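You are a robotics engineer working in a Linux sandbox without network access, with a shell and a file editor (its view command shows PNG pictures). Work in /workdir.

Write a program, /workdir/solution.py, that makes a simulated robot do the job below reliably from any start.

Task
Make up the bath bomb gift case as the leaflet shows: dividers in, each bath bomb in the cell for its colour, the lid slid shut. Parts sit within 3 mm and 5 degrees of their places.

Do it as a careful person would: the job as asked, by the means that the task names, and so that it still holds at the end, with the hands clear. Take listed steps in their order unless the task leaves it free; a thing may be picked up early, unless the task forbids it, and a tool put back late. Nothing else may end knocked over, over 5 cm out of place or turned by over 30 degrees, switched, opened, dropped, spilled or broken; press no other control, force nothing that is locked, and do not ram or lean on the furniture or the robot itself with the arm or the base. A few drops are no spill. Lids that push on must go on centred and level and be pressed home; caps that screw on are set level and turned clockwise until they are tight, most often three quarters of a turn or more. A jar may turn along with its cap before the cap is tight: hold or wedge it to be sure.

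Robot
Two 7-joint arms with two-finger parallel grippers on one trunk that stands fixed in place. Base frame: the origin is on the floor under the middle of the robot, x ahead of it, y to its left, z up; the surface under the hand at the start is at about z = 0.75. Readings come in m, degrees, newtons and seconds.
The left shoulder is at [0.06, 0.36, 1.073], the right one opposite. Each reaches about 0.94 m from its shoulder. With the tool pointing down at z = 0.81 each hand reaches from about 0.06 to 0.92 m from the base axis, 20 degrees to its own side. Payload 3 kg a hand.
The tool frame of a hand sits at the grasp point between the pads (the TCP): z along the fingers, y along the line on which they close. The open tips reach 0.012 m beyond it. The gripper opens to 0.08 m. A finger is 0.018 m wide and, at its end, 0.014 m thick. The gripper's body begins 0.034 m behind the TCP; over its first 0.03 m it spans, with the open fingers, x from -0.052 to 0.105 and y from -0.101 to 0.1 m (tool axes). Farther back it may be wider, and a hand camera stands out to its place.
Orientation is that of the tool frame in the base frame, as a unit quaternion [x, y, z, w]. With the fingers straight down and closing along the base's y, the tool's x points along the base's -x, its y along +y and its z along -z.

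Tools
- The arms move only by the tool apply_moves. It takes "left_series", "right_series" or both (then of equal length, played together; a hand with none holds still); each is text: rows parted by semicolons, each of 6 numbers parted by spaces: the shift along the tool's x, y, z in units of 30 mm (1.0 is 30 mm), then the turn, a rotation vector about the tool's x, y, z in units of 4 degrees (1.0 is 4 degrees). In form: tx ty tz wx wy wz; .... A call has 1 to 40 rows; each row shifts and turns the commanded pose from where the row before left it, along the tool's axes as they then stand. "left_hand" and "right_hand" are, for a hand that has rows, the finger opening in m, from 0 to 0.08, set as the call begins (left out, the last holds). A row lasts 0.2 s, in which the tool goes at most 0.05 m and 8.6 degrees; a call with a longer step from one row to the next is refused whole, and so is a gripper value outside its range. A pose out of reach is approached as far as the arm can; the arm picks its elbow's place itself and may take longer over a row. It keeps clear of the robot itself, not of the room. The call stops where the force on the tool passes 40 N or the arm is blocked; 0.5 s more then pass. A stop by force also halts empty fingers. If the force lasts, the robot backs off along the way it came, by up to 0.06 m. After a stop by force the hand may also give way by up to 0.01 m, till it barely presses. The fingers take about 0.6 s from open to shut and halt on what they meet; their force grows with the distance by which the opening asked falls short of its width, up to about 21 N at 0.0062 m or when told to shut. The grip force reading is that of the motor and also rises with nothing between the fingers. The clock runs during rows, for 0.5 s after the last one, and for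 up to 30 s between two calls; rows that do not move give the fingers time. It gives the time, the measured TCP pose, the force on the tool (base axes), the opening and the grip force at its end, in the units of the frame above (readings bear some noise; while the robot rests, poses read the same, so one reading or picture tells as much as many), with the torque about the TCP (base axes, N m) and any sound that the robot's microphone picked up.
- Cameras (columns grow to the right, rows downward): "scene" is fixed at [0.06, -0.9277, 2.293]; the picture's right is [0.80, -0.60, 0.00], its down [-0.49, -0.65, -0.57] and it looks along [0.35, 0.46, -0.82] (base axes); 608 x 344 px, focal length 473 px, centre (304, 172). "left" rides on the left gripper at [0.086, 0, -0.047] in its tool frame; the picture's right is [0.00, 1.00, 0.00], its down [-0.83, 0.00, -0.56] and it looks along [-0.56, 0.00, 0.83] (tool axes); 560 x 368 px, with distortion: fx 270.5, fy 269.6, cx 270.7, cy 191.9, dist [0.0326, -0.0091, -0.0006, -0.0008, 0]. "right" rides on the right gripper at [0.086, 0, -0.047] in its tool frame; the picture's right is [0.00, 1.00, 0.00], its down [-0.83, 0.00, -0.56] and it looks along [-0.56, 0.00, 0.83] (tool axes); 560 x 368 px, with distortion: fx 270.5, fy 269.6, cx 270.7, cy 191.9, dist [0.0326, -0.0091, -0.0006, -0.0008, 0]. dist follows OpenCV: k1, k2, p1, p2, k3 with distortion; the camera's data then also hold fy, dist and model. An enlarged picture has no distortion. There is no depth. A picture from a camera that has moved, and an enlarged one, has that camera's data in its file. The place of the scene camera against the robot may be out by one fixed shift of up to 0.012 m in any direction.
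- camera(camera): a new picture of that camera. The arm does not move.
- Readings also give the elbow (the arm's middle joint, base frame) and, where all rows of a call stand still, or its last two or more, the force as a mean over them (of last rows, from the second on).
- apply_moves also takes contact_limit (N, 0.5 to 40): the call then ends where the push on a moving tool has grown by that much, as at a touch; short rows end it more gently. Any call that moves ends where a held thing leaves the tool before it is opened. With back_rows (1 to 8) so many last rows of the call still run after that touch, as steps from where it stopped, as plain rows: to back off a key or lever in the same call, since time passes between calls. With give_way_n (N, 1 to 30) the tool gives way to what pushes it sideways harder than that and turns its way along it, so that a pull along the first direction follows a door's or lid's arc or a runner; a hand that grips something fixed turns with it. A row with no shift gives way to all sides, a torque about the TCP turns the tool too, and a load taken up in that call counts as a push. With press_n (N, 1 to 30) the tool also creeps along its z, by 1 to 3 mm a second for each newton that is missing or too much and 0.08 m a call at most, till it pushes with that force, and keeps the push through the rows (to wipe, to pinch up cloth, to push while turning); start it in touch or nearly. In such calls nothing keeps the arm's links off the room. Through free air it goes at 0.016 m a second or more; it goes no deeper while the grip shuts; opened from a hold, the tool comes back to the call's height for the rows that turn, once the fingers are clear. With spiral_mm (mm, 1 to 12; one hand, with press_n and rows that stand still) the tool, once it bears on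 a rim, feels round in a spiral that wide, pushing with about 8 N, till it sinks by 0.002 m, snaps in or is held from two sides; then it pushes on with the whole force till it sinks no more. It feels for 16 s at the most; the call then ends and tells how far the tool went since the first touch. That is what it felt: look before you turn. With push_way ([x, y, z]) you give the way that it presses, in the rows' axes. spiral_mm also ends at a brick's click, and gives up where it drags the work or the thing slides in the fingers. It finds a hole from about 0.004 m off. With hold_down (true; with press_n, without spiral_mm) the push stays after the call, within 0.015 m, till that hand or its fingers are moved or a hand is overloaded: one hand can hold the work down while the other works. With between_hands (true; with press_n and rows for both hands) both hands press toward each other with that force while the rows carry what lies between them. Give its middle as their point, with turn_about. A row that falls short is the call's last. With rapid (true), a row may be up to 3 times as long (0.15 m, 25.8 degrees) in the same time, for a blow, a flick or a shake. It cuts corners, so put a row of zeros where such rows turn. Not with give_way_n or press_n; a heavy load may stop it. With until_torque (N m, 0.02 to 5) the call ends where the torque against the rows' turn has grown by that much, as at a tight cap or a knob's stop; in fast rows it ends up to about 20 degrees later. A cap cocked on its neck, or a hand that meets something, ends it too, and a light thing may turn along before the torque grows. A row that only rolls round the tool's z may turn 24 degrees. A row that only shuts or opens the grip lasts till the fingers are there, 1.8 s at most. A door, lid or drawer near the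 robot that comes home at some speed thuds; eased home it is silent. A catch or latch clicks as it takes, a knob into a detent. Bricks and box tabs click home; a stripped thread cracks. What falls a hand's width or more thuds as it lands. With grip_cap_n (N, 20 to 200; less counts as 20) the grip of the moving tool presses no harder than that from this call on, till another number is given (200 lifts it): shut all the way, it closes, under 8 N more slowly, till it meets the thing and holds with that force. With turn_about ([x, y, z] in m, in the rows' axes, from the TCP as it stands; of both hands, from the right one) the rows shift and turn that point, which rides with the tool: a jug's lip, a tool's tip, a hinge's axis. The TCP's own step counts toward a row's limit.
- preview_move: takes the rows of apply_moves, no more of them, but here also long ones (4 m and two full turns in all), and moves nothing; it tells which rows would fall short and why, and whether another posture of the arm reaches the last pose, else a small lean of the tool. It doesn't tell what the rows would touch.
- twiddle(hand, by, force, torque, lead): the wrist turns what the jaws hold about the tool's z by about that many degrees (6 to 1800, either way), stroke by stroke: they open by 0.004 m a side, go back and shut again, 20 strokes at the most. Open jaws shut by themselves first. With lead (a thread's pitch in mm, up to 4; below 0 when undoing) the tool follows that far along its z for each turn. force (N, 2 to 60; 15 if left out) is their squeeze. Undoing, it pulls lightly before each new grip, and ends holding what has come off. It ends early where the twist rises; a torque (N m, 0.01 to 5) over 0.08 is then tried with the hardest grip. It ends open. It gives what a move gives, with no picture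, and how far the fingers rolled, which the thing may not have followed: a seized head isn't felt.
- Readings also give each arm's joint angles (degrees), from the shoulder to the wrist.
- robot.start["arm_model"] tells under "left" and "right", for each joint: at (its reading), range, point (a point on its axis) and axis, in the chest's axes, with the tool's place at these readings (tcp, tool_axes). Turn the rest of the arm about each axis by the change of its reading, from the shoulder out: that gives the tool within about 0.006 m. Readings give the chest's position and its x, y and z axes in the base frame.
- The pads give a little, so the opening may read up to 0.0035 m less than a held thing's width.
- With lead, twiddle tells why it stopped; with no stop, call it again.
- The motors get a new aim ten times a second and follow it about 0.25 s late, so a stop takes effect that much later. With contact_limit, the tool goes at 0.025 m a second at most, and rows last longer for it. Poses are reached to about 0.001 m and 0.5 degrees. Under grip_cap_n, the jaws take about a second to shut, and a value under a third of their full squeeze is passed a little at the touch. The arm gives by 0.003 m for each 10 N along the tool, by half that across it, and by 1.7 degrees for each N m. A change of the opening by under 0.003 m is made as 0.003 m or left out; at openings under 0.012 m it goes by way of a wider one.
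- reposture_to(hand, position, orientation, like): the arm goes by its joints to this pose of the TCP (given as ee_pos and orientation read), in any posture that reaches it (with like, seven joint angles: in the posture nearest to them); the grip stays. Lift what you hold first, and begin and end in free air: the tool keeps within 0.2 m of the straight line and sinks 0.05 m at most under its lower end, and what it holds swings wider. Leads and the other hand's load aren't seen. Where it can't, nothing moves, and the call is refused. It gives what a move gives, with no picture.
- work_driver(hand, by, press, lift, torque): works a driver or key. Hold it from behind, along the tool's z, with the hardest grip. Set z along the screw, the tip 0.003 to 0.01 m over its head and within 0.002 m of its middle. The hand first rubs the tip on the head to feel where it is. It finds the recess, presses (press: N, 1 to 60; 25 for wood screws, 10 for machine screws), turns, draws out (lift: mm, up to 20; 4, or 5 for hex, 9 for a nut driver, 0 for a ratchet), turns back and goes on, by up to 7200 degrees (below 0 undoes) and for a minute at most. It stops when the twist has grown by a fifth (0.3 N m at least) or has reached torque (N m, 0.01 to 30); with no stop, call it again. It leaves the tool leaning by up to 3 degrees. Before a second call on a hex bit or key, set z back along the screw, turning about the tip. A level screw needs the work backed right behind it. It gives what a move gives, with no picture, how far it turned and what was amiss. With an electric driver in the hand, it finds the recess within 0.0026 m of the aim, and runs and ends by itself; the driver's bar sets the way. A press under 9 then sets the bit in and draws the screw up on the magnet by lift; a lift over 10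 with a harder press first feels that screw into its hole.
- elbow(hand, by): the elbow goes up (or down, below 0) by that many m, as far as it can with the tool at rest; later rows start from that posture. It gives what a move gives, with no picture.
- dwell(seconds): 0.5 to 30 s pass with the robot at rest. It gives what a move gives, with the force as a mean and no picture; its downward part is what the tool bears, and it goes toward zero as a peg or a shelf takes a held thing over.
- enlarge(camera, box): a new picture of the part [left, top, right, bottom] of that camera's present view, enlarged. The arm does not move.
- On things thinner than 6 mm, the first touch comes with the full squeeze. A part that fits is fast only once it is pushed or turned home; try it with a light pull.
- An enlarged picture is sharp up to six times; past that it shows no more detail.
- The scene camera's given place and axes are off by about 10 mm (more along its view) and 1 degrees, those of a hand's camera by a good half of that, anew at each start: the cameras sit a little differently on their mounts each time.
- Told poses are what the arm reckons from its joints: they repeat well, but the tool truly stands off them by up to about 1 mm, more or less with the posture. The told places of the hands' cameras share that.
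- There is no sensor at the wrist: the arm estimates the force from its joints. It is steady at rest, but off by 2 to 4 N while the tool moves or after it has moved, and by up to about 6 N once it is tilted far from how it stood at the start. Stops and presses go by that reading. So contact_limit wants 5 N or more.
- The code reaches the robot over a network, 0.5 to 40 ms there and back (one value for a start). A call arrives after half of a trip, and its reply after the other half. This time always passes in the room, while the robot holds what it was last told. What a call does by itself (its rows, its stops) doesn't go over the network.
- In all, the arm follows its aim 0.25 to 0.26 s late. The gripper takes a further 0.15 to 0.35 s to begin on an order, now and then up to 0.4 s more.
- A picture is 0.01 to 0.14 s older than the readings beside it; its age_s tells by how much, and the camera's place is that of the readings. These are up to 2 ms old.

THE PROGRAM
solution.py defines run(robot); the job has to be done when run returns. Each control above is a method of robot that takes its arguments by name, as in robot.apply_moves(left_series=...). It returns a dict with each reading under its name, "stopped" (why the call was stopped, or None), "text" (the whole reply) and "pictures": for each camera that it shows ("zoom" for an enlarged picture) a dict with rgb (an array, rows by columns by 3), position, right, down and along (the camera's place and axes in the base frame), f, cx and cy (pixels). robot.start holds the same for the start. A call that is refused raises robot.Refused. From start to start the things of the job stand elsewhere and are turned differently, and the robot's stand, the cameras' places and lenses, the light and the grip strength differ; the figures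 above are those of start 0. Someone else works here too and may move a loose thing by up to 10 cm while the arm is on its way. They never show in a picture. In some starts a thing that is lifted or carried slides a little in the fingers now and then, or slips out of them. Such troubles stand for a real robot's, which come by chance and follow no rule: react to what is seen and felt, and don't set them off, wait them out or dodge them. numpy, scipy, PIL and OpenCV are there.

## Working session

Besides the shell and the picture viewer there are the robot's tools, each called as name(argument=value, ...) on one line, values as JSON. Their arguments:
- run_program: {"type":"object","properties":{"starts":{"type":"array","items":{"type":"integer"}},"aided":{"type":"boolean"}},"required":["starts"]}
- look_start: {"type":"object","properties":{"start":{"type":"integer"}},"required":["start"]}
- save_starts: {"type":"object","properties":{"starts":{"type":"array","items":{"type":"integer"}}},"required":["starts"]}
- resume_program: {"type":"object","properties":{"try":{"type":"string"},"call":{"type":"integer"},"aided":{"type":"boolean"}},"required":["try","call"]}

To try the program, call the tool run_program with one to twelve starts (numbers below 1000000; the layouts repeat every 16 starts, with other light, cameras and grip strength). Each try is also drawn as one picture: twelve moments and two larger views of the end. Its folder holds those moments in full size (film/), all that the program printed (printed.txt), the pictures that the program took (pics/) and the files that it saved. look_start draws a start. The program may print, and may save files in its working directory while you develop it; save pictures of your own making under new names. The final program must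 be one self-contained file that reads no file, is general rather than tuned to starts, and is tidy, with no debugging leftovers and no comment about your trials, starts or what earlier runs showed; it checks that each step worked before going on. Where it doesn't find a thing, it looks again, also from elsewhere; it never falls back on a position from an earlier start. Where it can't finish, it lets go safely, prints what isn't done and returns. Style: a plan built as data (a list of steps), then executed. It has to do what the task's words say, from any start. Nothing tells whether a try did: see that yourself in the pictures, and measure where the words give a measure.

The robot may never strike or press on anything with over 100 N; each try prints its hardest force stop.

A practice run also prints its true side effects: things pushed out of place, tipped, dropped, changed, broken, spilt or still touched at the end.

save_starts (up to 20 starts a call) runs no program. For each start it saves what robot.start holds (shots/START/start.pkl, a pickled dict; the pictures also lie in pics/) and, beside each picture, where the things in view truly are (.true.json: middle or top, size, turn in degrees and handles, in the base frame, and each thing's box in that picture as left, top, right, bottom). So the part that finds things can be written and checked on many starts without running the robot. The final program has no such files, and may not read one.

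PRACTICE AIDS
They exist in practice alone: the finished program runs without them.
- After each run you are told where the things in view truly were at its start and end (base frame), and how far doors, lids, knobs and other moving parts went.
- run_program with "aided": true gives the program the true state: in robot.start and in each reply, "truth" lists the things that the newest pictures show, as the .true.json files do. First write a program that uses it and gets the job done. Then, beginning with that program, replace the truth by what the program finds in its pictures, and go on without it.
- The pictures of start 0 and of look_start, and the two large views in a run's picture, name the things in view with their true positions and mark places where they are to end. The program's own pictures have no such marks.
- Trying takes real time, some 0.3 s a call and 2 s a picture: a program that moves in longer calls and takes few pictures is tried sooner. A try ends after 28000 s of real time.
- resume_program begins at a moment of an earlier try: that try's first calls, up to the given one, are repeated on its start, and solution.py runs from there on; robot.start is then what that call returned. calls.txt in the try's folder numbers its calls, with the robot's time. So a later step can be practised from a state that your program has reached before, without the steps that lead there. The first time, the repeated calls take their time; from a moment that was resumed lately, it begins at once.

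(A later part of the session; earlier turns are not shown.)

```bash
cd /workdir; cat src/p3_job.py | sed -n 1,340p
```

```text
# ---------------------------------------------------------------- the job

EYE_PLAY = (12, 12, 12, 1, 1, 1)
IN_HAND = (3, 3, 1, 2, 1, 1)
HANGING = (30, 30, 3, 3, 1, 10)
ANY_HEIGHT = np.arange(-21, 22, 3.5)  # by which a camera that is not yet calibrated may see the table off
FOUND, FOUND_AFAR = 0.55, 0.6  # the least share of its edges by which a thing counts as seen
MOST_DRAWN = 160  # how far the case or the tray may be drawn toward the table's edge
CASE_PLAY = 110  # how far the case is drawn just so that the bombs go in upright
TRAY_PLAY = 41  # how far from its place the tray may be left
LID_OUT = 195.5  # the lid's front edge then lies on the ledge, just short of the lips
DEEPEST = TABLE + RIM - 31  # any lower, the body of the gripper would meet the rim


def box_corners(pose, x, y, heights):
    return carry(pose, [(s * x, t * y, z) for s in BOTH for t in BOTH for z in heights])


def on_table(pose):
    return nudge(*pose[:2, 3], TABLE, rz=heading(pose))


def tipped(shape, near, far):
    """How a divider has moved when its two ends have risen by this much."""
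    middle = nudge(z=-DIVIDER_HEIGHT / 2)
    return middle @ nudge(z=(near + far) / 2, rx=np.degrees((near - far) / 2 / shape.half)) @ inv(middle)


def rises_of(shape, pose):
    return carry(pose, [(0, s * shape.half, 0) for s in BOTH])[:, 2]


class Job:
    def __init__(self, robot):
        readings = dict(robot.start)
        self.left, self.right = Arm(robot, "left", readings), Arm(robot, "right", readings)
        self.refused = robot.Refused
        self.case = self.case_home = self.tray = self.tray_home = None
        self.tray_known = self.lid_taken = False
        self.dividers = []
        self.bombs = []
        self.missed_holds = []

    @property
    def case_shape(self):
        return CASES[len(self.dividers)]

    def use(self, side):
        """This arm, with the other one out of its way."""
        arm, other = (self.left, self.right) if side == "left" else (self.right, self.left)
        other.park()
        return arm

    def let_go(self):
        for arm in (self.left, self.right):
            arm.put_back()

    def stand_clear(self):
        for arm in (self.left, self.right):
            arm.park()

    def look_again(self):
        """Forget where the loose things were, find the case anew, and see that no divider has been pulled up."""
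        self.tray_known, self.bombs = False, []
        self.find_case()
        if self.left.calibrated and not self.lid_taken and not self.workable(self.case):
            self.bring_case()
        if len(self.dividers) < len(DIVIDERS):
            for divider in self.dividers:
                self.seat_divider(*divider)

    # ---- the case

    def find_case(self):
        arm = self.use("left")
        for x, y in ((500, 100), (500, -50), (600, 200), (400, 100)):
            arm.travel(down(x, y, TABLE + 370), opening=80)
            guess = nudge(x + 200, y - 100, TABLE)
            view = arm.view(box_corners(guess, 200, 280, (0, RIM)))
            pose, support = locate(view, self.case_shape, guess, 220, 25, FREE, ANY_HEIGHT[::2], count=8)
            log("find_case", pose, support, [view], self.case_shape)  #DEV
            if support > FOUND_AFAR:
                self.case = on_table(pose)
                self.case_home = self.case if self.case_home is None else self.case_home
                return
        raise Stuck("the case was not found")

    def calibrate(self, side, looks):
        """Work out how the hand's camera sits on its mount, from views of the case from several sides."""
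        arm = self.use(side)
        arm.eye, self.case = np.eye(4), on_table(self.case)
        corners = box_corners(np.eye(4), 90, 100, (LEDGE,))
        views, seen = [], []
        for yaw, pitch, aside in looks:
            arm.look(carry(self.case, (0, 0, 45)) + carry(nudge(rz=yaw), (0, aside, 0)), 270, yaw, pitch, opening=80)
            view = arm.view(box_corners(self.case, 115, 125, (20, RIM)))
            pose, support = locate(view, self.case_shape, self.case, 40, 3, FREE, ANY_HEIGHT)
            log("cal", pose, support, [view], self.case_shape)  #DEV
            if support < FOUND:
                raise Stuck("the case is not where it was")
            views.append(view)
            seen.append(carry(inv(view.camera) @ pose, corners))

        def misses(x):
            placed = carry(self.case @ nudge(x[0], x[1], rz=x[2]), corners)
            return np.ravel([carry(view.told @ nudge(*x[3:]), points) - placed for view, points in zip(views, seen)])

        x = np.zeros(9)
        for tolerance in (100, 3, 1):
            x = solve(misses, x, (50, 50, 10) + EYE_PLAY, tolerance)
        miss = abs(misses(x)).max()
        if miss > 4:
            raise Stuck("the views of the case disagree")
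        self.case = self.case @ nudge(x[0], x[1], rz=x[2])
        arm.eye, arm.calibrated = nudge(*x[3:]), True
        log("calibrated %s eye %s miss %.1f" % (side, gap(np.eye(4), arm.eye).round(2), miss), self.case)  #DEV
        arm.balance = balance(views, self.case)

    def see_case(self, arm, blockers=()):
        """Bring the case's pose up to date from where the hand is."""
        view = arm.view(box_corners(self.case, 100, 110, (20, RIM)))
        own = view.blockers + list(blockers)
        view.blockers = own + [(nudge(*centre), BOMB_BOX) for _, centre in self.bombs]
        pose, support = refine(view, self.case_shape, self.case)
        moved = locate(view, self.case_shape, self.case, 12, 3)
        if moved[1] > support + 0.06:
            pose, support = moved
        log("see_case", pose, support, [view], self.case_shape)  #DEV
        if support < FOUND:
            raise Stuck("the case is not where it was")
        self.case = pose
        view.blockers = own + [(pose, self.case_shape.boxes)]
        return view

    def workable(self, case, most=8):
        """Whether both hands reach into the case there, the right one leaning this much at most to set a bomb."""
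        left = [raised(case @ seat @ shape.hold, z) for shape, _, seat in DIVIDERS.values() for z in (9, 115)]
        right = [self.right.leaning(case @ down(CELL_X, y, z), lean, carry(case, (CELL_X, y, z)))
                 for y, z, lean in ((CELL_Y, 65, most), (CELL_Y, 110, 8), (0, 50, 4))]
        return all(map(self.left.reaches, left)) and all(map(self.right.reaches, right))

    def bring_case(self):
        """Draw the case by its end wall toward the robot, and between the trays, until both hands reach into it."""
        if self.workable(self.case) and abs(heading(self.case)) < 8:
            return
        arm = self.use("left")
        holds = [down(x, 99, LEDGE - 1) @ nudge(ry=-lean) for x, lean in ((-28, 0), (-55, 0), (-55, 10))]
        hold = next((hold for hold in holds if arm.reaches(self.case @ hold)), holds[-1])
        arm.travel(raised(self.case @ hold, 110), opening=30)
        self.see_case(arm)
        (x, y, z), home = self.case[:3, 3], self.case_home[:3, 3]
        y = np.clip(y, home[1] - 25, home[1] + 25)
        while home[0] - x < MOST_DRAWN and not self.workable(nudge(x + 4, y, z), 2 if home[0] - x < CASE_PLAY else 8):
            x -= 2
        goal = nudge(x, y, z)
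        arm.move(raised(self.case @ hold, 25))
        arm.touch_down(self.case @ hold)
        arm.take("the wall of the case", 5, 13)
        arm.move(goal @ hold, pace=8)
        arm.release()
        self.case = goal
        arm.travel(raised(self.case @ hold, 110))
        self.see_case(arm)
        if not self.workable(self.case):
            raise Stuck("the case is still out of reach")

    # ---- the tray with the dividers and the lid

    def find_tray(self):
        arm = self.use("left")
        middle = nudge(-35, 270) @ self.case_home if self.tray is None else self.tray
        for x, y in ((0, 0), (90, 0), (-90, 0), (0, 100), (0, -100)):
            pose = nudge(middle[0, 3] + x, middle[1, 3] + y, TABLE)
            for reach, turn in ((130, 20), (15, 3)):
                arm.look(pose[:3, 3], 400, 0, 22, opening=80)
                view = arm.view(box_corners(pose, 170 + reach, 135 + reach, (18,)))
                pose, support = locate(view, TRAY, pose, reach, turn, FLAT, count=1)
                log("tray", pose, support, [view], TRAY)  #DEV
            if support > FOUND_AFAR:
                self.tray, self.tray_known = pose, True
                return
        raise Stuck("the tray with the dividers and the lid was not found")

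    @property
    def tray_drawn(self):
        """How much nearer to the robot the tray stands than it did at first."""
        return self.tray_home[0, 3] - self.tray[0, 3]

    def pull_tray(self, shape, pose):
        """Draw the tray by this divider until the hand reaches the last one and stays clear of the leaflet.

        True if that was needed.
        """
        arm = self.left
        by = max(0, 35 - self.tray_drawn)
        while self.tray_drawn + by < MOST_DRAWN and not arm.reaches(nudge(x=-by) @ self.tray @ down(148, 12, 36)):
            by += 2
        if by > 6:
            self.take_divider(shape, pose)
            arm.move(nudge(x=-by) @ arm.pose, pace=8)
            arm.release()
            self.tray = nudge(x=-by) @ self.tray
        return by > 6

    def push_tray_back(self):
        arm = self.use("left")
        if not self.tray_known:
            self.find_tray()
        if self.tray_drawn < TRAY_PLAY:
            return
        hold, push = self.tray @ down(-159, 0, 23, -90), nudge(x=self.tray_drawn - 10)
        arm.travel(raised(hold, 30), opening=36)
        arm.touch_down(hold)
        arm.take("the rim of the tray", 1, 16)
        arm.move(push @ hold, pace=8)
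        arm.release()
        self.tray = push @ self.tray
        self.find_tray()
        if self.tray_drawn > TRAY_PLAY:
            raise Stuck("the tray did not go back")

    # ---- dividers

    def divider_in_tray(self, shape, holder):
        """The pose of the divider in this holder, or None if the holder is empty."""
        arm = self.left
        guess = self.tray @ nudge(holder, 0, 36)
        arm.travel(raised(guess @ nudge(-50, 15) @ shape.hold, 84), opening=11)
        view = arm.view(box_corners(guess, 15, shape.half + 12, (0, -DIVIDER_HEIGHT)))
        pose, support = fit_standing(view, shape.on_grey, guess)
        log("divider %s" % gap(guess, pose).round(1), pose, support, [view], shape)  #DEV
        if support < FOUND:
            return None
        self.tray = on_table(pose @ nudge(-holder, gap(pose, guess)[1]))
        self.tray_home = self.tray if self.tray_home is None else self.tray_home
        return pose

    def divider_in_case(self, shape, seat):
        """By how much each end of the divider stands proud of its seat."""
        arm = self.left
        arm.look(carry(self.case @ seat, (0, 0, 0)), 220, -45, 30, opening=0)
        view = self.see_case(arm)
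        view.blockers += [(self.case @ place, other.boxes) for other, place in self.dividers if place is not seat]
        seat = self.case @ seat
        poses = [seat @ tipped(shape, near, far) for near in np.arange(0, 42, 1.5) for far in np.arange(0, 42, 1.5)]
        pose, support = sweep(view, shape, poses, (0.5, 3, 2, 1, 0.3, 0.3))
        rises = rises_of(shape, inv(seat) @ pose)
        log("in case %s" % rises.round(1), pose, support, [view], shape)  #DEV
        if support < FOUND:
            raise Stuck("the divider is seen neither in its holder nor in its slots")
        return rises

    def take_divider(self, shape, pose):
        """Grip the divider where it stands. Gives its pose in the hand."""
        arm = self.left
        by_rim = gap(self.tray, pose)[0] > 130
        hold = pose @ nudge(x=-1.0 * by_rim) @ shape.hold
        arm.travel(raised(hold, 30), opening=11)
        arm.align(raised(hold, 30), (1, 0.4, 1, 0.6, 0.3, 0.5))
        if by_rim:  # the far finger only passes the rim of the tray when it lies close to the divider
            arm.advance(gap(arm.pose, hold)[2] - 11, contact_limit=15)
            arm.send([np.zeros(6)] * 5, 5)
        arm.advance(gap(arm.pose, hold)[2], pace=4, contact_limit=12)
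        arm.take("the divider", 2, 6)
        offset = gap(arm.view().tool @ inv(shape.hold), pose)
        return inv(shape.hold) @ nudge(*offset * (0, 1, 1, 1, 0, 0))  # the pads centre it and set it straight

    def divider_in_hand(self, shape, held):
        """The divider's pose in the hand, put right sideways by the hand's own camera."""
        arm = self.left
        view = arm.view(carry(arm.pose @ held, [(s * 12, y, 0) for s in BOTH for y in (shape.half + 8, 25)]))
        pose = refine(view, shape, view.tool @ held, (1, 0.05, 0.05, 0.02, 0.1, 0.5), (1.5, 1, 0.5))[0]
        log("held %s" % gap(inv(shape.hold), inv(view.tool) @ pose).round(2), pose, None, [view], shape)  #DEV
        return inv(view.tool) @ pose

    def check_divider(self, shape, held):
        """See from the side that the divider has not slid in the fingers, for it would then wedge in the case."""
        self.left.check_load()
        guess = self.left.pose @ held
        view = self.right.view(box_corners(guess, 10, shape.half + 5, (5, -65)))
        view.blockers += [(self.left.pose, HAND_BOXES), (self.case, self.case_shape.boxes)]
        play = (1.5, 1.5, 2, 1, 0.3, 0.3)
        poses = [guess @ tipped(shape, near, far) for near in range(-24, 13, 2) for far in range(-50, 23, 2)]
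        pose, support = sweep(view, shape, poses, play)
        log("watch %s %.2f" % (rises_of(shape, inv(guess) @ pose).round(1), refine(view, shape, guess, play)[1]), pose, support, [view], shape)  #DEV
        if rises_of(shape, inv(guess) @ pose).min() < -7 and support > refine(view, shape, guess, play)[1] + 0.1:
            raise Stuck("the divider slid in the fingers")

    def insert_divider(self, shape, held, seat):
        """Lower the divider into its slots, swaying as it enters them, and let it sink the last of the way."""
        arm = self.left
        over_rim, over_liner = RIM - FLOOR + 6, LINER - FLOOR + 5
        for height in (CARRY - 25, over_rim):
            arm.travel(raised(self.case @ seat @ inv(held), height), pace=25)
            self.check_divider(shape, held)
            self.see_case(arm, [(arm.pose @ held, shape.boxes * (2, 1.02, 1))])
        goal = self.case @ seat @ inv(held)
        arm.align(raised(goal, over_rim), (0.3, 0.6, 1, 0.3, 0.25, 0.3))
        self.check_divider(shape, held)
        if not arm.advance(gap(arm.pose, raised(goal, over_liner))[2], pace=3, contact_limit=12):
            raise Stuck("the divider met the wall of the case")
        arm.align(raised(goal, over_liner), (LOOSE, 0.17, LOOSE, LOOSE, LOOSE, 0.08))
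        self.check_divider(shape, held)
        zigzag = [arm.pose @ nudge(0, 1.5 * (-1) ** depth, depth) for depth in range(3, 10)]
        if not arm.move(*zigzag, arm.pose @ nudge(z=10), pace=1.7, contact_limit=12):
            raise Stuck("the divider missed its slots")
        if not arm.advance(arm.pose[2, 3] - DEEPEST, pace=2, contact_limit=12) and self.comes_free(shape, held):
            raise Stuck("the divider jammed in its slots")
        arm.release()

    def comes_free(self, shape, held):
        """Draw a jammed divider up a little, and set it down again if the case comes along."""
        arm = self.left
        arm.advance(-25)
        view = arm.view(box_corners(self.case, 100, 110, (20, RIM)))
        view.blockers.append((arm.pose @ held, shape.boxes * (2, 1.02, 1)))
        log("comes free", *refine(view, self.case_shape, self.case), [view], self.case_shape)  #DEV
        if refine(view, self.case_shape, self.case)[1] > 0.7:
            return True
        arm.advance(25, pace=3, contact_limit=12)
        return False

    def seat_divider(self, shape, seat):
        """See that the divider is down in its slots, and press on it with shut fingers while it is not."""
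        arm = self.left
        for _ in range(4):
            rises = self.divider_in_case(shape, seat)
            if rises.max() < 2:
                return
            top = self.case @ seat @ down(0, np.clip(4 * (rises[0] - rises[1]), -15, 15), 12, -90)
            arm.travel(raised(top, rises.max() + 5))
            arm.advance(rises.max() + 7, pace=3, contact_limit=12)
        raise Stuck("the divider does not go down into its slots")

    def fit_divider(self, shape, holder, seat):
        arm = self.use("left")
        if not self.tray_known:
            self.find_tray()
```

```bash
cd /workdir; cat src/p3_job.py | sed -n 340,660p
```

```text
            self.find_tray()
        pose = self.divider_in_tray(shape, holder)
        if pose is not None and self.pull_tray(shape, pose):
            pose = self.divider_in_tray(shape, holder)
        if pose is not None:
            self.right.look(carry(self.case, (0, 0, RIM)), 400, 45 if shape is LONG else 85, 50, opening=80)
            held = self.take_divider(shape, pose)
            arm.lift(CARRY)
            self.insert_divider(shape, self.divider_in_hand(shape, held), seat)
        self.seat_divider(shape, seat)
        self.dividers.append((shape, seat))

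    # ---- bombs

    def over_case(self, centre):
        return (abs(carry(inv(self.case), centre)[:2]) < (94, 103)).all()

    def cell_of(self, centre):
        x, y, z = carry(inv(self.case), centre)
        if self.over_case(centre) and z < LINER + 5:
            return round(x / CELL_X), round(y / CELL_Y)
        return None

    def see_cells(self):
        """Bring the list of bombs up to date for those in the case, looking twice unless all are seen."""
        arm = self.use("right")
        self.bombs = [bomb for bomb in self.bombs if not self.over_case(bomb[1])]
        for distance, yaw in ((240, 0), (270, 30)):
            arm.look(carry(self.case, (0, 0, LINER)), distance, yaw, 10, opening=80)
            view = self.see_case(arm)
            self.bombs += [(colour, centre) for colour, centre in bombs_in(view)
                           if self.over_case(centre) and all(norm(centre - other) > 30 for _, other in self.bombs)]
            log("cells %s" % [(c[0], self.cell_of(p)) for c, p in self.bombs], None, None, [view], [p for _, p in self.bombs])  #DEV
            if self.full:
                break
        return view

    def spare_bombs(self, colour):
        """Bombs of this colour that are not in a cell of theirs: those seen before, then those of new looks."""
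        for look in (None, ("right", 20, -310), ("right", -120, -100), ("right", 60, -520), ("left", 0, 250),
                     ("right", 130, -150), ("right", -150, -600), ("left", -120, 450)):
            if look:
                arm = self.use(look[0])
                arm.look((self.case[0, 3] + look[1], self.case[1, 3] + look[2], TABLE), 420, 0, 25, opening=80)
                view = arm.view()
                seen = [bomb for bomb in bombs_in(view) if not self.over_case(bomb[1]) and bomb[1][0] < 1000]
                log("bombs %s" % [(c[0], p.round().tolist()) for c, p in seen], None, None, [view], [p for _, p in seen])  #DEV
                self.bombs = seen + [bomb for bomb in self.bombs if self.over_case(bomb[1])]
            spare = [centre for kind, centre in self.bombs
                     if kind == colour and self.cell_of(centre) not in CELLS[colour]]
            yield from sorted(spare, key=lambda centre: norm(centre - self.case[:3, 3]))

    def bomb_hold(self, arm, centre):
        """The pose for a grip that is low and little turned, with the hand clear of the rest."""
        others = np.array([other for _, other in self.bombs if norm(other - centre) > 30] + [np.zeros(3)])
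        hand = [(x, s * y, z) for s in BOTH for x in (-10, 0, 10) for y, z in ((29, 12), (43, 12), (43, -6), (53, -20))]
        hand += [(x, y, -34) for x in range(-30, 106, 15) for y in range(-100, 101, 20) if x < 35 or abs(y) < 35]
        choices = []
        for yaw in range(-90, 91, 5):
            for above in (2, 10, 18):
                hold = arm.leaning(down(*centre[:2], max(centre[2] + above, TABLE + 32), yaw), 25, centre)
                points = carry(hold, hand)
                room = min(norm(points[:, None] - others, axis=2).min() - BOMB_RADIUS,
                           (abs(carry(inv(self.case), points)) - (94, 103, RIM)).max(1).min())
                missed = sum(norm(gap(hold, other)) < 25 for other in self.missed_holds)
                choices.append((min(room, 4) - 0.02 * abs(yaw) - 0.3 * above - 5 * missed, hold))
        return max(choices, key=lambda choice: choice[0])[1]

    def take_bomb(self, colour, centres):
        """Grip the first of these bombs that a close look bears out. Gives the arm and the bomb's middle in hand."""
        for centre in centres:
            far = self.right.leaning(down(*centre), 20, centre)
            arm = self.use("right" if self.right.reaches(far) else "left")
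            arm.travel(self.bomb_hold(arm, centre) @ nudge(z=-80), opening=58)
            view = arm.view(box_corners(nudge(*centre), 45, 45, (0,)))
            near = [seen for kind, seen in bombs_in(view, centre[2]) if kind == colour and norm(seen - centre) < 25]
            self.bombs = [bomb for bomb in self.bombs if norm(bomb[1] - centre) > 20]
            if not near:
                log("bomb missing", None, None, [view], [centre])  #DEV
                continue
            centre = fit_bomb(view, near, radii=(2, 1.5, 1))[0]
            log("bomb", nudge(*centre), None, [view], [centre])  #DEV
            hold = self.bomb_hold(arm, centre)
            self.missed_holds.append(hold)
            arm.move(hold @ nudge(z=-38))
            if not arm.advance(gap(arm.pose, hold)[2], contact_limit=15):
                raise Stuck("the hand met something on its way to the bomb")
            arm.take("the bomb", 30, 48)
            self.missed_holds.pop()
            return arm, carry(inv(arm.pose), centre) * (1, 0, 1)
        raise Stuck("no %s bomb was found" % colour)

    def set_bomb(self, arm, held, colour, cell):
        """Let the bomb go over the middle of the cell, as low as the walls allow."""
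        x, y = cell[0] * CELL_X, cell[1] * CELL_Y
        lowest = {0: LINER + 4.5, 1: LEDGE + 2, -1: RIM + 2}[cell[1]]

        def over_cell(tips):
            pose = self.case @ down(x, y, tips + 12) @ nudge(-held[0], -held[1])
            pose = arm.leaning(pose, 12, carry(pose, held))
            return raised(pose, TABLE + tips - box_corners(pose, 9, 40, (12,))[:, 2].min())

        arm.travel(over_cell(100), pace=25)
        self.see_case(arm, [(arm.pose @ nudge(*held), BOMB_BOX * 1.1)])
        view = arm.view(box_corners(arm.pose @ nudge(*held), 30, 30, (0,)))
        guesses = carry(view.tool, [held + (x, 0, z) for x in (-4, 0, 4) for z in (-3, 1, 5, 9)])
        centre, support = fit_bomb(view, guesses, (3, 3, 3))
        log("in hand %s %s" % (held.round(1), carry(inv(view.tool), centre).round(1)), nudge(*centre), support, [view], [centre])  #DEV
        if support > FOUND:
            held = carry(inv(view.tool), centre)
        if arm.opening > 25:
            above = over_cell(lowest) @ nudge(z=-14)
            arm.move(above, pace=15)
            arm.align(above, (0.6, 0.6, 1.5, 2, 2, 2))
            arm.advance(gap(arm.pose, over_cell(lowest))[2], contact_limit=12)
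            note("release", carry(inv(self.case) @ arm.pose, held).round(1) - (x, y, 0))  #DEV
        arm.release(8, 100 - lowest)
        if cell[0] < 0:
            arm.move(nudge(x=40) @ arm.pose)
        view = self.see_case(arm)
        self.bombs += [bomb for bomb in bombs_in(view) if self.cell_of(bomb[1]) == cell]
        if not self.filled(colour, cell):
            log("not in cell", None, None, [view], [])  #DEV
            raise Stuck("the bomb is not in its cell")

    def filled(self, colour, cell):
        return any(kind == colour and self.cell_of(centre) == cell for kind, centre in self.bombs)

    @property
    def full(self):
        return all(self.filled(colour, cell) for colour, cell in FILLING)

    def place_bomb(self, colour, cell):
        if not self.bombs:
            self.see_cells()
        if not self.filled(colour, cell):
            self.set_bomb(*self.take_bomb(colour, self.spare_bombs(colour)), colour, cell)

    def roll_bomb(self, centre, middle):
        """Roll a bomb to the middle of its cell under the shut fingers; it goes half as far as they do."""
        arm = self.right
        touch = arm.leaning(down(*centre) @ nudge(z=-BOMB_RADIUS - 10), 12, centre)
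        arm.travel(touch @ nudge(z=-20), opening=0)
        arm.align(touch @ nudge(z=-20), (1.5, 1.5, 0.7, 2, 2, 2))
        arm.advance(gap(arm.pose, touch)[2], pace=4)
        arm.move(nudge(*2 * (middle - centre)) @ arm.pose, pace=2)
        arm.advance(-20)

    def centre_bombs(self):
        """See that every cell has its bomb, and roll those that lie off the middle."""
        for tolerance in (1.8, 1.8, 2.1, 2.5):
            view = self.see_cells()
            if not self.full:
                for colour, cell in FILLING:
                    self.place_bomb(colour, cell)
                continue
            middles = [carry(self.case, (x * CELL_X, y * CELL_Y, FLOOR + BOMB_RADIUS)) for _, (x, y) in FILLING]
            around = np.array([(x, y, 0) for x in (-2.5, 0, 2.5) for y in (-4, 0, 4)])
            centres = [fit_bomb(view, middle + around, (10, 10, 0.1), in_cell=True)[0] for middle in middles]
            note("offsets", (np.array(centres) - middles)[:, :2].round(1).tolist())  #DEV
            off = [(centre, middle) for centre, middle in zip(centres, middles) if norm(centre - middle) > tolerance]
            if not off:
                return
            for centre, middle in off:
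                self.roll_bomb(centre, middle)
        raise Stuck("the bombs do not all lie in the middle of their cells")

    # ---- the lid

    def lid_at(self, out, rise=0.0):
        """The lid's pose when it is slid out this far."""
        return self.case @ nudge(0, out + 1.5, LEDGE + rise)

    def lid_near(self, guess, distance, reach, turn, play, rises):
        """The best fit of the lid near the guess, and the share of its edges borne out."""
        arm = self.use("left")
        arm.look(guess[:3, 3], distance, 0, 25, opening=80)
        view = arm.view(box_corners(guess, 90 + reach, 100 + reach, (0, 20)))
        log("lid", *locate(view, LID, guess, reach, turn, play, rises), [view], LID)  #DEV
        return locate(view, LID, guess, reach, turn, play, rises)

    def lid_on_case(self):
        """The same for a lid over the cells: in its grooves, or riding on one rail or on both."""
        arm = self.use("left")
        arm.look(carry(self.case, (0, 0, LEDGE)), 260, 0, 25, opening=80)
        view = self.see_case(arm)
        view.blockers = view.blockers[:1]
        poses = [self.lid_at(out, rise) @ nudge(x, ry=roll) for rise, roll in ((5, 3.2), (0, 0), (5, -3.2), (10, 0))
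                 for out in range(-3, 25) for x in range(-3, 4)]
        pose, support = sweep(view, LID, poses, (2, 2, 1, 0.5, 0.5, 1))  #DEV
        log("lid shut %s" % gap(self.lid_at(0), pose).round(2), pose, support, [view], LID)  #DEV
        return sweep(view, LID, poses, (2, 2, 1, 0.5, 0.5, 1))

    def find_lid(self):
        """The lid's pose: on its rests, or else over the cells, hanging out of the case or about the tray."""
        rests = self.tray @ LID_ON_TRAY
        fits = [self.lid_near(rests, 260, 20, 4, LEVEL, (0,))]
        if fits[0][1] < 0.7:
            fits += [self.lid_on_case(), self.lid_near(self.lid_at(100), 380, 90, 3, HANGING, (-4, 0)),
                     self.lid_near(rests, 380, 130, 30, FREE, (-22, -8, 0, 14))]
        pose, support = max(fits, key=lambda fit: fit[1])
        if support < FOUND_AFAR:
            raise Stuck("the lid was not found")
        return pose

    def take_lid(self, pose):
        """Grip the lid by its handle. Gives its pose in the hand."""
        arm = self.left
        hold = pose @ down(0, HANDLE_Y, 17.5)
        arm.travel(hold @ nudge(z=-25), opening=28)
        arm.touch_down(hold)
        arm.take("the handle of the lid", 8, 15)
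        return inv(arm.pose) @ pose

    def lid_in_hand(self, held):
        """The lid's pose in the left hand, as the right camera sees it before the case's open end."""
        self.left.check_load()
        hand = [(self.left.pose, HAND_BOXES)]
        self.see_case(self.right, hand)
        guess = self.left.pose @ held
        view = self.right.view(box_corners(guess, 95, 105, (-10, 10)))
        view.blockers += hand
        about = nudge(0, HANDLE_Y, 12)
        poses = [guess @ about @ nudge(x, 0, z, rx=sag) @ inv(about)
                 for x in range(-3, 4) for z in range(-2, 3) for sag in np.arange(-4, 4.1, 0.5)]
        pose, support = max(refine(view, LID, guess, IN_HAND), sweep(view, LID, poses, IN_HAND), key=lambda fit: fit[1])
        log("lid held %s" % gap(guess, pose).round(2), pose, support, [view], LID)  #DEV
        if support < FOUND:
            raise Stuck("the lid is not seen in the hand")
        return inv(self.left.pose) @ pose

    def start_lid(self, held):
        """Lay the lid's front edge on the ledge, swaying so that it drops between the rails, and start it
        under their lips. Gives its pose in the hand, with the handle as low as it has slid meanwhile."""
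        def nose_down(out, x=0.0, rise=0.0):
            return self.lid_at(out, rise - 0.5) @ nudge(x, rx=0.6) @ inv(held)

        for sway in (3.5, 5):
            zigzag = ((0, 9), (sway, 7), (-sway, 5), (sway, 3), (-sway, 1), (0, 0))
            self.left.move(*[nose_down(LID_OUT, x, rise) for x, rise in zigzag], pace=3)
            self.left.move(nose_down(LID_OUT - 21), pace=4, contact_limit=15)
            seen = self.lid_in_hand(held)
            held = nudge(z=max(0, carry(seen - held, (0, HANDLE_Y, 0))[2])) @ held
            _, y, z = carry(inv(self.case) @ self.left.pose @ seen, [(s * 89, -100.5, 0) for s in BOTH]).max(0)
            note("front edge", round(y, 1), round(z, 1), carry(held, (0, HANDLE_Y, 0)).round(1))  #DEV
            if y < 81 and z < LEDGE + 3.5:
                return held
            self.left.move(nose_down(LID_OUT), pace=4)
        raise Stuck("the lid does not go into its grooves")

    def case_shoved(self):
        """Whether the right camera sees that the case has gone along with the lid, which takes too little
        force to be felt."""
        view = self.right.view(box_corners(self.case, 110, 150, (20, RIM)))
        view.blockers.append((self.left.pose, HAND_BOXES))
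        pose, support = locate(view, self.case_shape, self.case, 45, 3)
        log("shoved %s" % gap(self.case, pose).round(1), pose, support, [view], self.case_shape)  #DEV
        return support > FOUND and gap(self.case, pose)[1] < -8

    def push_lid(self, held):
        """Slide the lid home in stages. From half way on one finger pushes it, so that the hand cannot lift
        the case."""
        arm = self.left
        self.right.look(carry(self.case, (0, 0, RIM)), 400, 85, 50, opening=80)
        home = carry(held, (0, HANDLE_Y, 0))[1] - 5  # along the grooves the pads tell best where the handle is
        for out in (150, 125, 100, 67, 33, home):
            arm.move(self.lid_at(out, 0.2) @ inv(held), contact_limit=15)
            if gap(self.lid_at(out), arm.pose @ held)[1] > 13 or self.case_shoved():
                arm.send([np.zeros(6)] * 5, 0)
                raise Stuck("the lid jams in its grooves")
            if out == 100:
                arm.send([np.zeros(6)] * 3, arm.gripped + 4)

    def slide_lid(self, held):
        arm = self.left
        arm.lift(100)
        arm.move(self.lid_at(LID_OUT, 30) @ inv(held), pace=15)
        self.right.look(carry(self.case, (0, 110, LEDGE)), 280, 45, 30, opening=80)
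        held = self.lid_in_hand(held)
        arm.move(self.lid_at(LID_OUT, 14) @ inv(held), pace=8)
        held = self.lid_in_hand(held)
        try:
            held = self.start_lid(held)
            self.push_lid(held)
        except Stuck:
            arm.move(self.lid_at(LID_OUT + 20, 4) @ inv(held), pace=8)
            self.right.park()
            raise
        arm.release(12)

    def is_shut(self, lid):
        _, y, z = abs(carry(inv(self.lid_at(0)) @ lid, [(s * 89, 0, 0) for s in BOTH])).max(0)
        return y < 2.2 and z < 4

    def clear_lid(self, lid):
        """Draw a lid that lies on the case out again, and lay it on its rests."""
        arm = self.left
        _, out, rise = gap(self.lid_at(0), lid)[:3]
        if out < LID_OUT and rise > -15:
            held = self.take_lid(lid)
            arm.move(self.case @ nudge(y=LID_OUT + 20 - out) @ inv(self.case) @ arm.pose, pace=8)
            arm.taken_at = self.tray @ LID_ON_TRAY @ inv(held)
            arm.put_back()

    def shut_lid(self):
        if self.lid_taken:  # by an attempt that went wrong, and may have jolted the case and the bombs
            lid = self.find_lid()
            if self.is_shut(lid):
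                return
            self.clear_lid(lid)
            self.bring_case()
            self.centre_bombs()
        held = self.take_lid(self.find_lid())
        self.lid_taken = True
        self.slide_lid(held)
        lid, support = self.lid_on_case()
        if support < FOUND or not self.is_shut(lid):
            raise Stuck("the lid is not shut")
```

```bash
cd /workdir; cat src/p2_arm.py; W=150 dev/lg.sh '061_*450' 'find the case' | head -70
```

```text
# ---------------------------------------------------------------- moving

TRAVEL = TABLE + 110
CARRY = 140
LOOSE = 99
USUAL_JOINTS = [0, 0, 0, 125, 0, 55, 0]


class Stuck(Exception):
    """A step that could not be done."""


class Arm:
    def __init__(self, robot, side, readings):
        self.robot, self.side, self.readings = robot, side, readings
        self.eye, self.balance = np.eye(4), np.ones(3)
        self.calibrated, self.gripped, self.taken_at = False, None, None
        start = robot.start
        joint = np.array(start["arm_model"][side]["point"][1]) @ np.array(start["chest axes"])
        self.shoulder = 1000 * (joint + start["chest position"])
        self.lens = start["pictures"][side]
        self.mount = inv(self.pose) @ camera_pose(self.lens)
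        self.rest_pose = down(450, np.sign(self.shoulder[1]) * 430, TABLE + 330)

    @property
    def pose(self):
        pose = nudge(*1000 * np.array(self.readings[self.side + "_ee_pos"]))
        pose[:3, :3] = Rotation.from_quat(self.readings[self.side + "_orientation"]).as_matrix()
        return pose

    @property
    def opening(self):
        return 1000 * self.readings[self.side + "_opening"]

    def reaches(self, pose):
        """Whether the wrist stays near enough to the shoulder."""
        flange = carry(pose, (0, 0, -207)) - self.shoulder
        along = flange @ pose[:3, 2]
        return np.hypot(norm(flange - along * pose[:3, 2]) - 88, along) < 708

    def leaning(self, pose, limit, about):
        """The pose, leant outward about a point as little as reach needs, and by limit at the most."""
        x, y = (about - self.shoulder)[:2] / norm((about - self.shoulder)[:2])
        for angle in range(limit + 1):
            leant = nudge(*about, angle * y, -angle * x) @ nudge(*-about) @ pose
            if self.reaches(leant):
                break
        return leant

    def send(self, steps, opening=None, **options):
        """Play steps (shift and turn in tool axes). True if they ran to their end."""
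        if opening is not None:
            options[self.side + "_hand"] = opening / 1000
        rows = [" ".join("%.5f" % value for value in np.divide(step, (30, 30, 30, 4, 4, 4))) for step in steps]
        for first in range(0, len(rows), 40):
            reply = self.robot.apply_moves(**{self.side + "_series": ";".join(rows[first:first + 40])}, **options)
            self.readings.update(reply)
            log_move(self, steps, opening, options, reply)  #DEV
            if reply["stopped"]:
                return False
        return True

    def steps(self, poses, pace=35.0):
        """Steps of at most pace mm that lead from the present pose straight through these."""
        steps, at = [], self.pose
        for goal in poses:
            whole = gap(at, goal)
            count = int(max(norm(whole[:3]) / pace, norm(whole[3:]) / min(7.0, pace / 4))) + 1
            for k in range(count):
                back = nudge(0, 0, 0, *(-k / count * whole[3:]))
                steps.append(np.r_[carry(back, whole[:3] / count), whole[3:] / count])
            at = goal
        return steps

    def move(self, *poses, opening=None, pace=35.0, **options):
        return self.send(self.steps(poses, pace) + [np.zeros(6)], opening, **options)

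    def travel(self, goal, opening=None, pace=35.0):
        """Go to the goal over the top of everything on the table."""
        here = self.pose
        poses = [raised(pose, TRAVEL - pose[2, 3]) for pose in (here, goal) if pose[2, 3] < TRAVEL - 5]
        if not self.move(*poses, goal, opening=opening, pace=pace) or norm(gap(self.pose, goal)[:3]) > 15:
            raise Stuck("the %s arm did not get where it was sent" % self.side)
        if self.taken_at is None and goal[2, 3] > TABLE + 270:
            self.untwist()

    def untwist(self):
        """Bring an upper arm that has rolled back to its usual posture, or else the shoulder may flip over,
        which puts the told poses out by several mm."""
        if abs(self.readings[self.side + "_joint angles"][2]) > 25:
            with suppress(self.robot.Refused):
                self.readings.update(self.robot.reposture_to(
                    hand=self.side, position=self.readings[self.side + "_ee_pos"],
                    orientation=self.readings[self.side + "_orientation"], like=USUAL_JOINTS))
                log_move(self, [], None, {}, self.readings)  #DEV

    def align(self, goal, tolerance):
        """Bring the tool to a pose close by, to within a tolerance along and about each of its axes.

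        The motors round off very short steps, so the tool swings out and comes back, each time by
        another length, until it lands well.
        """
        for length in (3.0, 4.1, 2.6, 3.6, 4.6, 2.8, 3.3, 4.3, 2.4, 3.8, 3.1, 4.8):
            miss = gap(self.view().tool, goal)
            note("      align", miss.round(2))  #DEV
            axes = abs(miss) > tolerance
            if not axes.any():
                return
            swing = axes * length * (1, 1, 1, 0.45, 0.45, 0.45)
            step = axes * miss * np.where(abs(miss) > (0.8, 0.8, 0.8, 0.4, 0.4, 0.4), 0.9, 0.5)
            self.send([gap(np.eye(4), nudge(*step) @ inv(nudge(*swing))), np.zeros(6), swing] + [np.zeros(6)] * 2)

    def advance(self, depth, pace=5.0, **options):
        """Go along the fingers only."""
        count = int(abs(depth) / pace) + 1
        return self.send([(0, 0, depth / count, 0, 0, 0)] * count + [np.zeros(6)], **options)

    def touch_down(self, goal):
        if not self.move(goal, contact_limit=15):
            raise Stuck("the %s hand met something on its way down" % self.side)

    def take(self, what, least, most):
        """Shut the fingers on something that is between least and most wide."""
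        self.send([np.zeros(6)] * 5, 0)
        self.gripped, self.taken_at = self.opening, self.pose
        if not least < self.opening < most:
            self.release()
            raise Stuck(what + " was missed")

    def lift(self, height):
        if not self.advance(self.pose[2, 3] - TABLE - height, pace=12):
            raise Stuck("the load did not come up")

    def check_load(self):
        """The pads sink in further once less of the load lies between them."""
        if self.opening < self.gripped - 0.15:
            raise Stuck("the load slid in the fingers")

    def release(self, wider=7.5, back=40):
        self.send([np.zeros(6)] * 4, min(self.gripped + wider, 80))
        self.taken_at = None
        self.advance(-back, pace=15)

    def put_back(self):
        """Set down what the hand holds where it was taken, and let go."""
        if self.taken_at is None:
            return
        if self.opening > 1.5 and norm(gap(self.pose, self.taken_at)[:3]) > 5:
            above = self.taken_at @ nudge(z=-60)
            self.move(raised(self.pose, TABLE + CARRY - self.pose[2, 3]), pace=10)
            self.move(raised(above, TABLE + CARRY - above[2, 3]), above, pace=25)
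            self.align(above, (1, 0.25, LOOSE, 0.3, 0.5, 0.12))
            self.advance(gap(self.pose, self.taken_at)[2], contact_limit=12)
        self.release()

    def view(self, points=None):
        """An enlarged picture that takes in these points, or else the camera's whole view."""
        size = np.array(self.lens["rgb"].shape[1::-1])
        low, high = np.zeros(2), size
        if points is not None:
            local = carry(inv(self.pose @ self.mount @ self.eye), points)
            pixels = self.lens["f"] * local[:, :2] / np.maximum(local[:, 2:], 1) + (self.lens["cx"], self.lens["cy"])
            low = np.clip(pixels.min(0) - 8, 0, size - 40)
            high = np.clip(pixels.max(0) + 8, low + 40, size)
        reply = self.robot.enlarge(camera=self.side, box=[int(value) for value in (*low, *high)])
        return View(reply["pictures"]["zoom"], self)

    def look(self, target, distance, yaw, pitch, opening=None):
        """Aim the camera at the target from this far, pitch being its angle from straight down."""
        target = np.asarray(target, float)
        camera = nudge(*target, rz=yaw) @ nudge(ry=180 - pitch) @ nudge(z=-distance, rz=90)
        self.travel(self.leaning(camera @ inv(self.mount), 40, target), opening)

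    def park(self):
        if norm(gap(self.pose, self.rest_pose)[:3]) > 10:
            self.travel(self.rest_pose)
## /workdir/runs/061_start450
===== find the case
find_case [755.7 8.96 756.69] yaw 2.04 sup 0.88 #001
===== calibrate the left camera
cal [757.09 10.03 753.83] yaw 1.90 sup 0.85 #002
cal [755.63 11.21 756.19] yaw 2.07 sup 0.91 #003
cal [755.1 13.22 755.86] yaw 2.17 sup 0.92 #004
cal [755.46 17.13 755.1 ] yaw 1.86 sup 0.93 #005
calibrated left eye [0.36 0.38 6.43 0.08 0.64 0.11] miss 1.1 [759.67 15.24 750. ] yaw 2.28 
===== bring the case within reach
see_case [759.79 15.31 750.33] yaw 2.23 sup 0.94 #006
see_case [670.29 14.78 749.9 ] yaw 0.01 sup 0.27 #007
STUCK the case is not where it was
===== bring the case within reach
find_case [577.91 14.98 749.74] yaw -0.18 sup 0.93 #008
===== calibrate the right camera
cal [569.98 25.53 748.95] yaw -0.36 sup 0.91 #009
cal [568.39 23.21 751.88] yaw -0.58 sup 0.95 #010
cal [565.75 17.17 754.27] yaw -0.70 sup 0.88 #011
cal [565.33 8.73 750.72] yaw -0.57 sup 0.91 #012
calibrated right eye [-7.93 3.07 6.28 -0.88 -0.04 -0.55] miss 0.4 [577.71 14.79 750. ] yaw -0.13 
===== find the tray
tray [685.89 264.1 750.01] yaw -0.02 sup 0.97 #013
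tray [685.78 263.97 749.99] yaw -0.06 sup 0.82 #014
===== fit the far long divider
divider [-0.5 0.3 0.1 0. -0. 0.2] [741.27 264.17 786.07] yaw 0.12 sup 0.69 #015
 TRUTH in hand long divider [-21.0, 0.0, 2.0] 0
divider [-0.5 0.7 -0. 0. 0. -0. ] [705.81 264.66 785.99] yaw 0.10 sup 0.73 #016
held [-0.32 0.04 -1.36 0.13 -0. 0.05] [705.67 264.85 903.22] yaw 0.42 #017
watch [ 1.4 -0.3] 0.57 [604.47 14.46 902.39] yaw -0.36 sup 0.57 #018
see_case [577.77 16.1 750.67] yaw -0.19 sup 0.94 #019
watch [-1.4 0.3] 0.78 [606.89 16.38 851.2 ] yaw -0.52 sup 0.79 #020
see_case [577.98 16.27 750.45] yaw -0.20 sup 0.92 #021
watch [-1.5 -0.7] 0.80 [606.93 15.94 850.28] yaw -0.17 sup 0.80 #022
watch [-0.2 -0.6] 0.73 [606.49 15.22 822.62] yaw -0.11 sup 0.73 #023
see_case [577.49 14.98 750.45] yaw -0.18 sup 0.85 #024
in case [2.5 0.3] [605.89 15.18 788.87] yaw 0.02 sup 0.76 #025
see_case [577.69 15.06 750.42] yaw -0.15 sup 0.85 #026
in case [1.3 0.9] [606.18 15.59 788.52] yaw -0.13 sup 0.77 #027
===== fit the near long divider
divider [0.7 0.5 0.1 0. 0. 0. ] [734.48 264.42 786.08] yaw 0.15 sup 0.67 #028
held [-0.3 0.51 -0.28 0.14 0. 0.09] [734.41 265.34 904.02] yaw 0.37 #029
watch [-0.4 0.1] 0.65 [548.67 15.48 903.95] yaw -0.55 sup 0.66 #030
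see_case [577.81 15.63 750.33] yaw -0.12 sup 0.99 #031
watch [-1.2 -0.5] 0.58 [549.76 16.44 849.98] yaw -0.10 sup 0.58 #032
see_case [577.42 15.81 750.37] yaw -0.10 sup 0.99 #033
watch [ 0.9 -0.5] 0.59 [549.46 16.31 851. ] yaw -0.01 sup 0.60 #034
watch [-2.7 -0.7] 0.65 [549.2 16.64 821.62] yaw -0.15 sup 0.67 #035
see_case [577.49 15.36 750.32] yaw -0.21 sup 0.97 #036
in case [0.5 0.9] [549.37 15.8 788.01] yaw -0.33 sup 0.77 #037
===== fit the right short divider
divider [ 0.9 1.2 -0.2 0. 0. 0.1] [763.38 265.28 785.79] yaw 0.25 sup 0.76 #038
 TRUTH in hand short divider [-13.0, -0.0, 2.0] 0
held [-0.33 0.16 -0.47 -0.2 0. 0.07] [763.05 264.57 903.23] yaw 0.32 #039
watch [3. 0.1] 0.69 [577.01 -15.84 905.1 ] yaw 89.51 sup 0.73 #040
see_case [577.89 14.99 750.22] yaw -0.17 sup 0.99 #041
watch [0. 0.3] 0.60 [577.72 -15.78 851.86] yaw 89.97 sup 0.60 #042
see_case [577.54 15.12 750.04] yaw -0.15 sup 0.89 #043
watch [-0.3 0.2] 0.59 [576.48 -15.61 851.57] yaw 89.98 sup 0.61 #044
watch [ 3.9 -0.4] 0.62 [576.87 -15.93 824.42] yaw 89.84 sup 0.66 #045
see_case [576.95 15.21 749.99] yaw -0.12 sup 1.00 #046
in case [-0.4 0.8] [576.76 -15.81 787.26] yaw 90.01 sup 0.85 #047
===== fit the left short divider
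divider [-0.4 0.1 0.3 0. 0. -0.4] [791.01 264.24 786.34] yaw -0.17 sup 0.68 #048
held [-0.34 -0.02 -0.08 0.07 0. 0.1 ] [789.5 263.86 904.5 ] yaw -0.38 #049
watch [-0.5 -0. ] 0.77 [576.73 46.8 901.65] yaw 89.66 sup 0.62 #050
see_case [577.38 14.99 750.28] yaw -0.18 sup 1.00 #051
 TRUTH in hand short divider [-11.0, 0.0, 1.0] 1
watch [-0.5 -0.3] 0.63 [577.62 46.37 851. ] yaw 90.23 sup 0.63 #052
see_case [577.14 15.11 749.92] yaw -0.22 sup 0.99 #053
```

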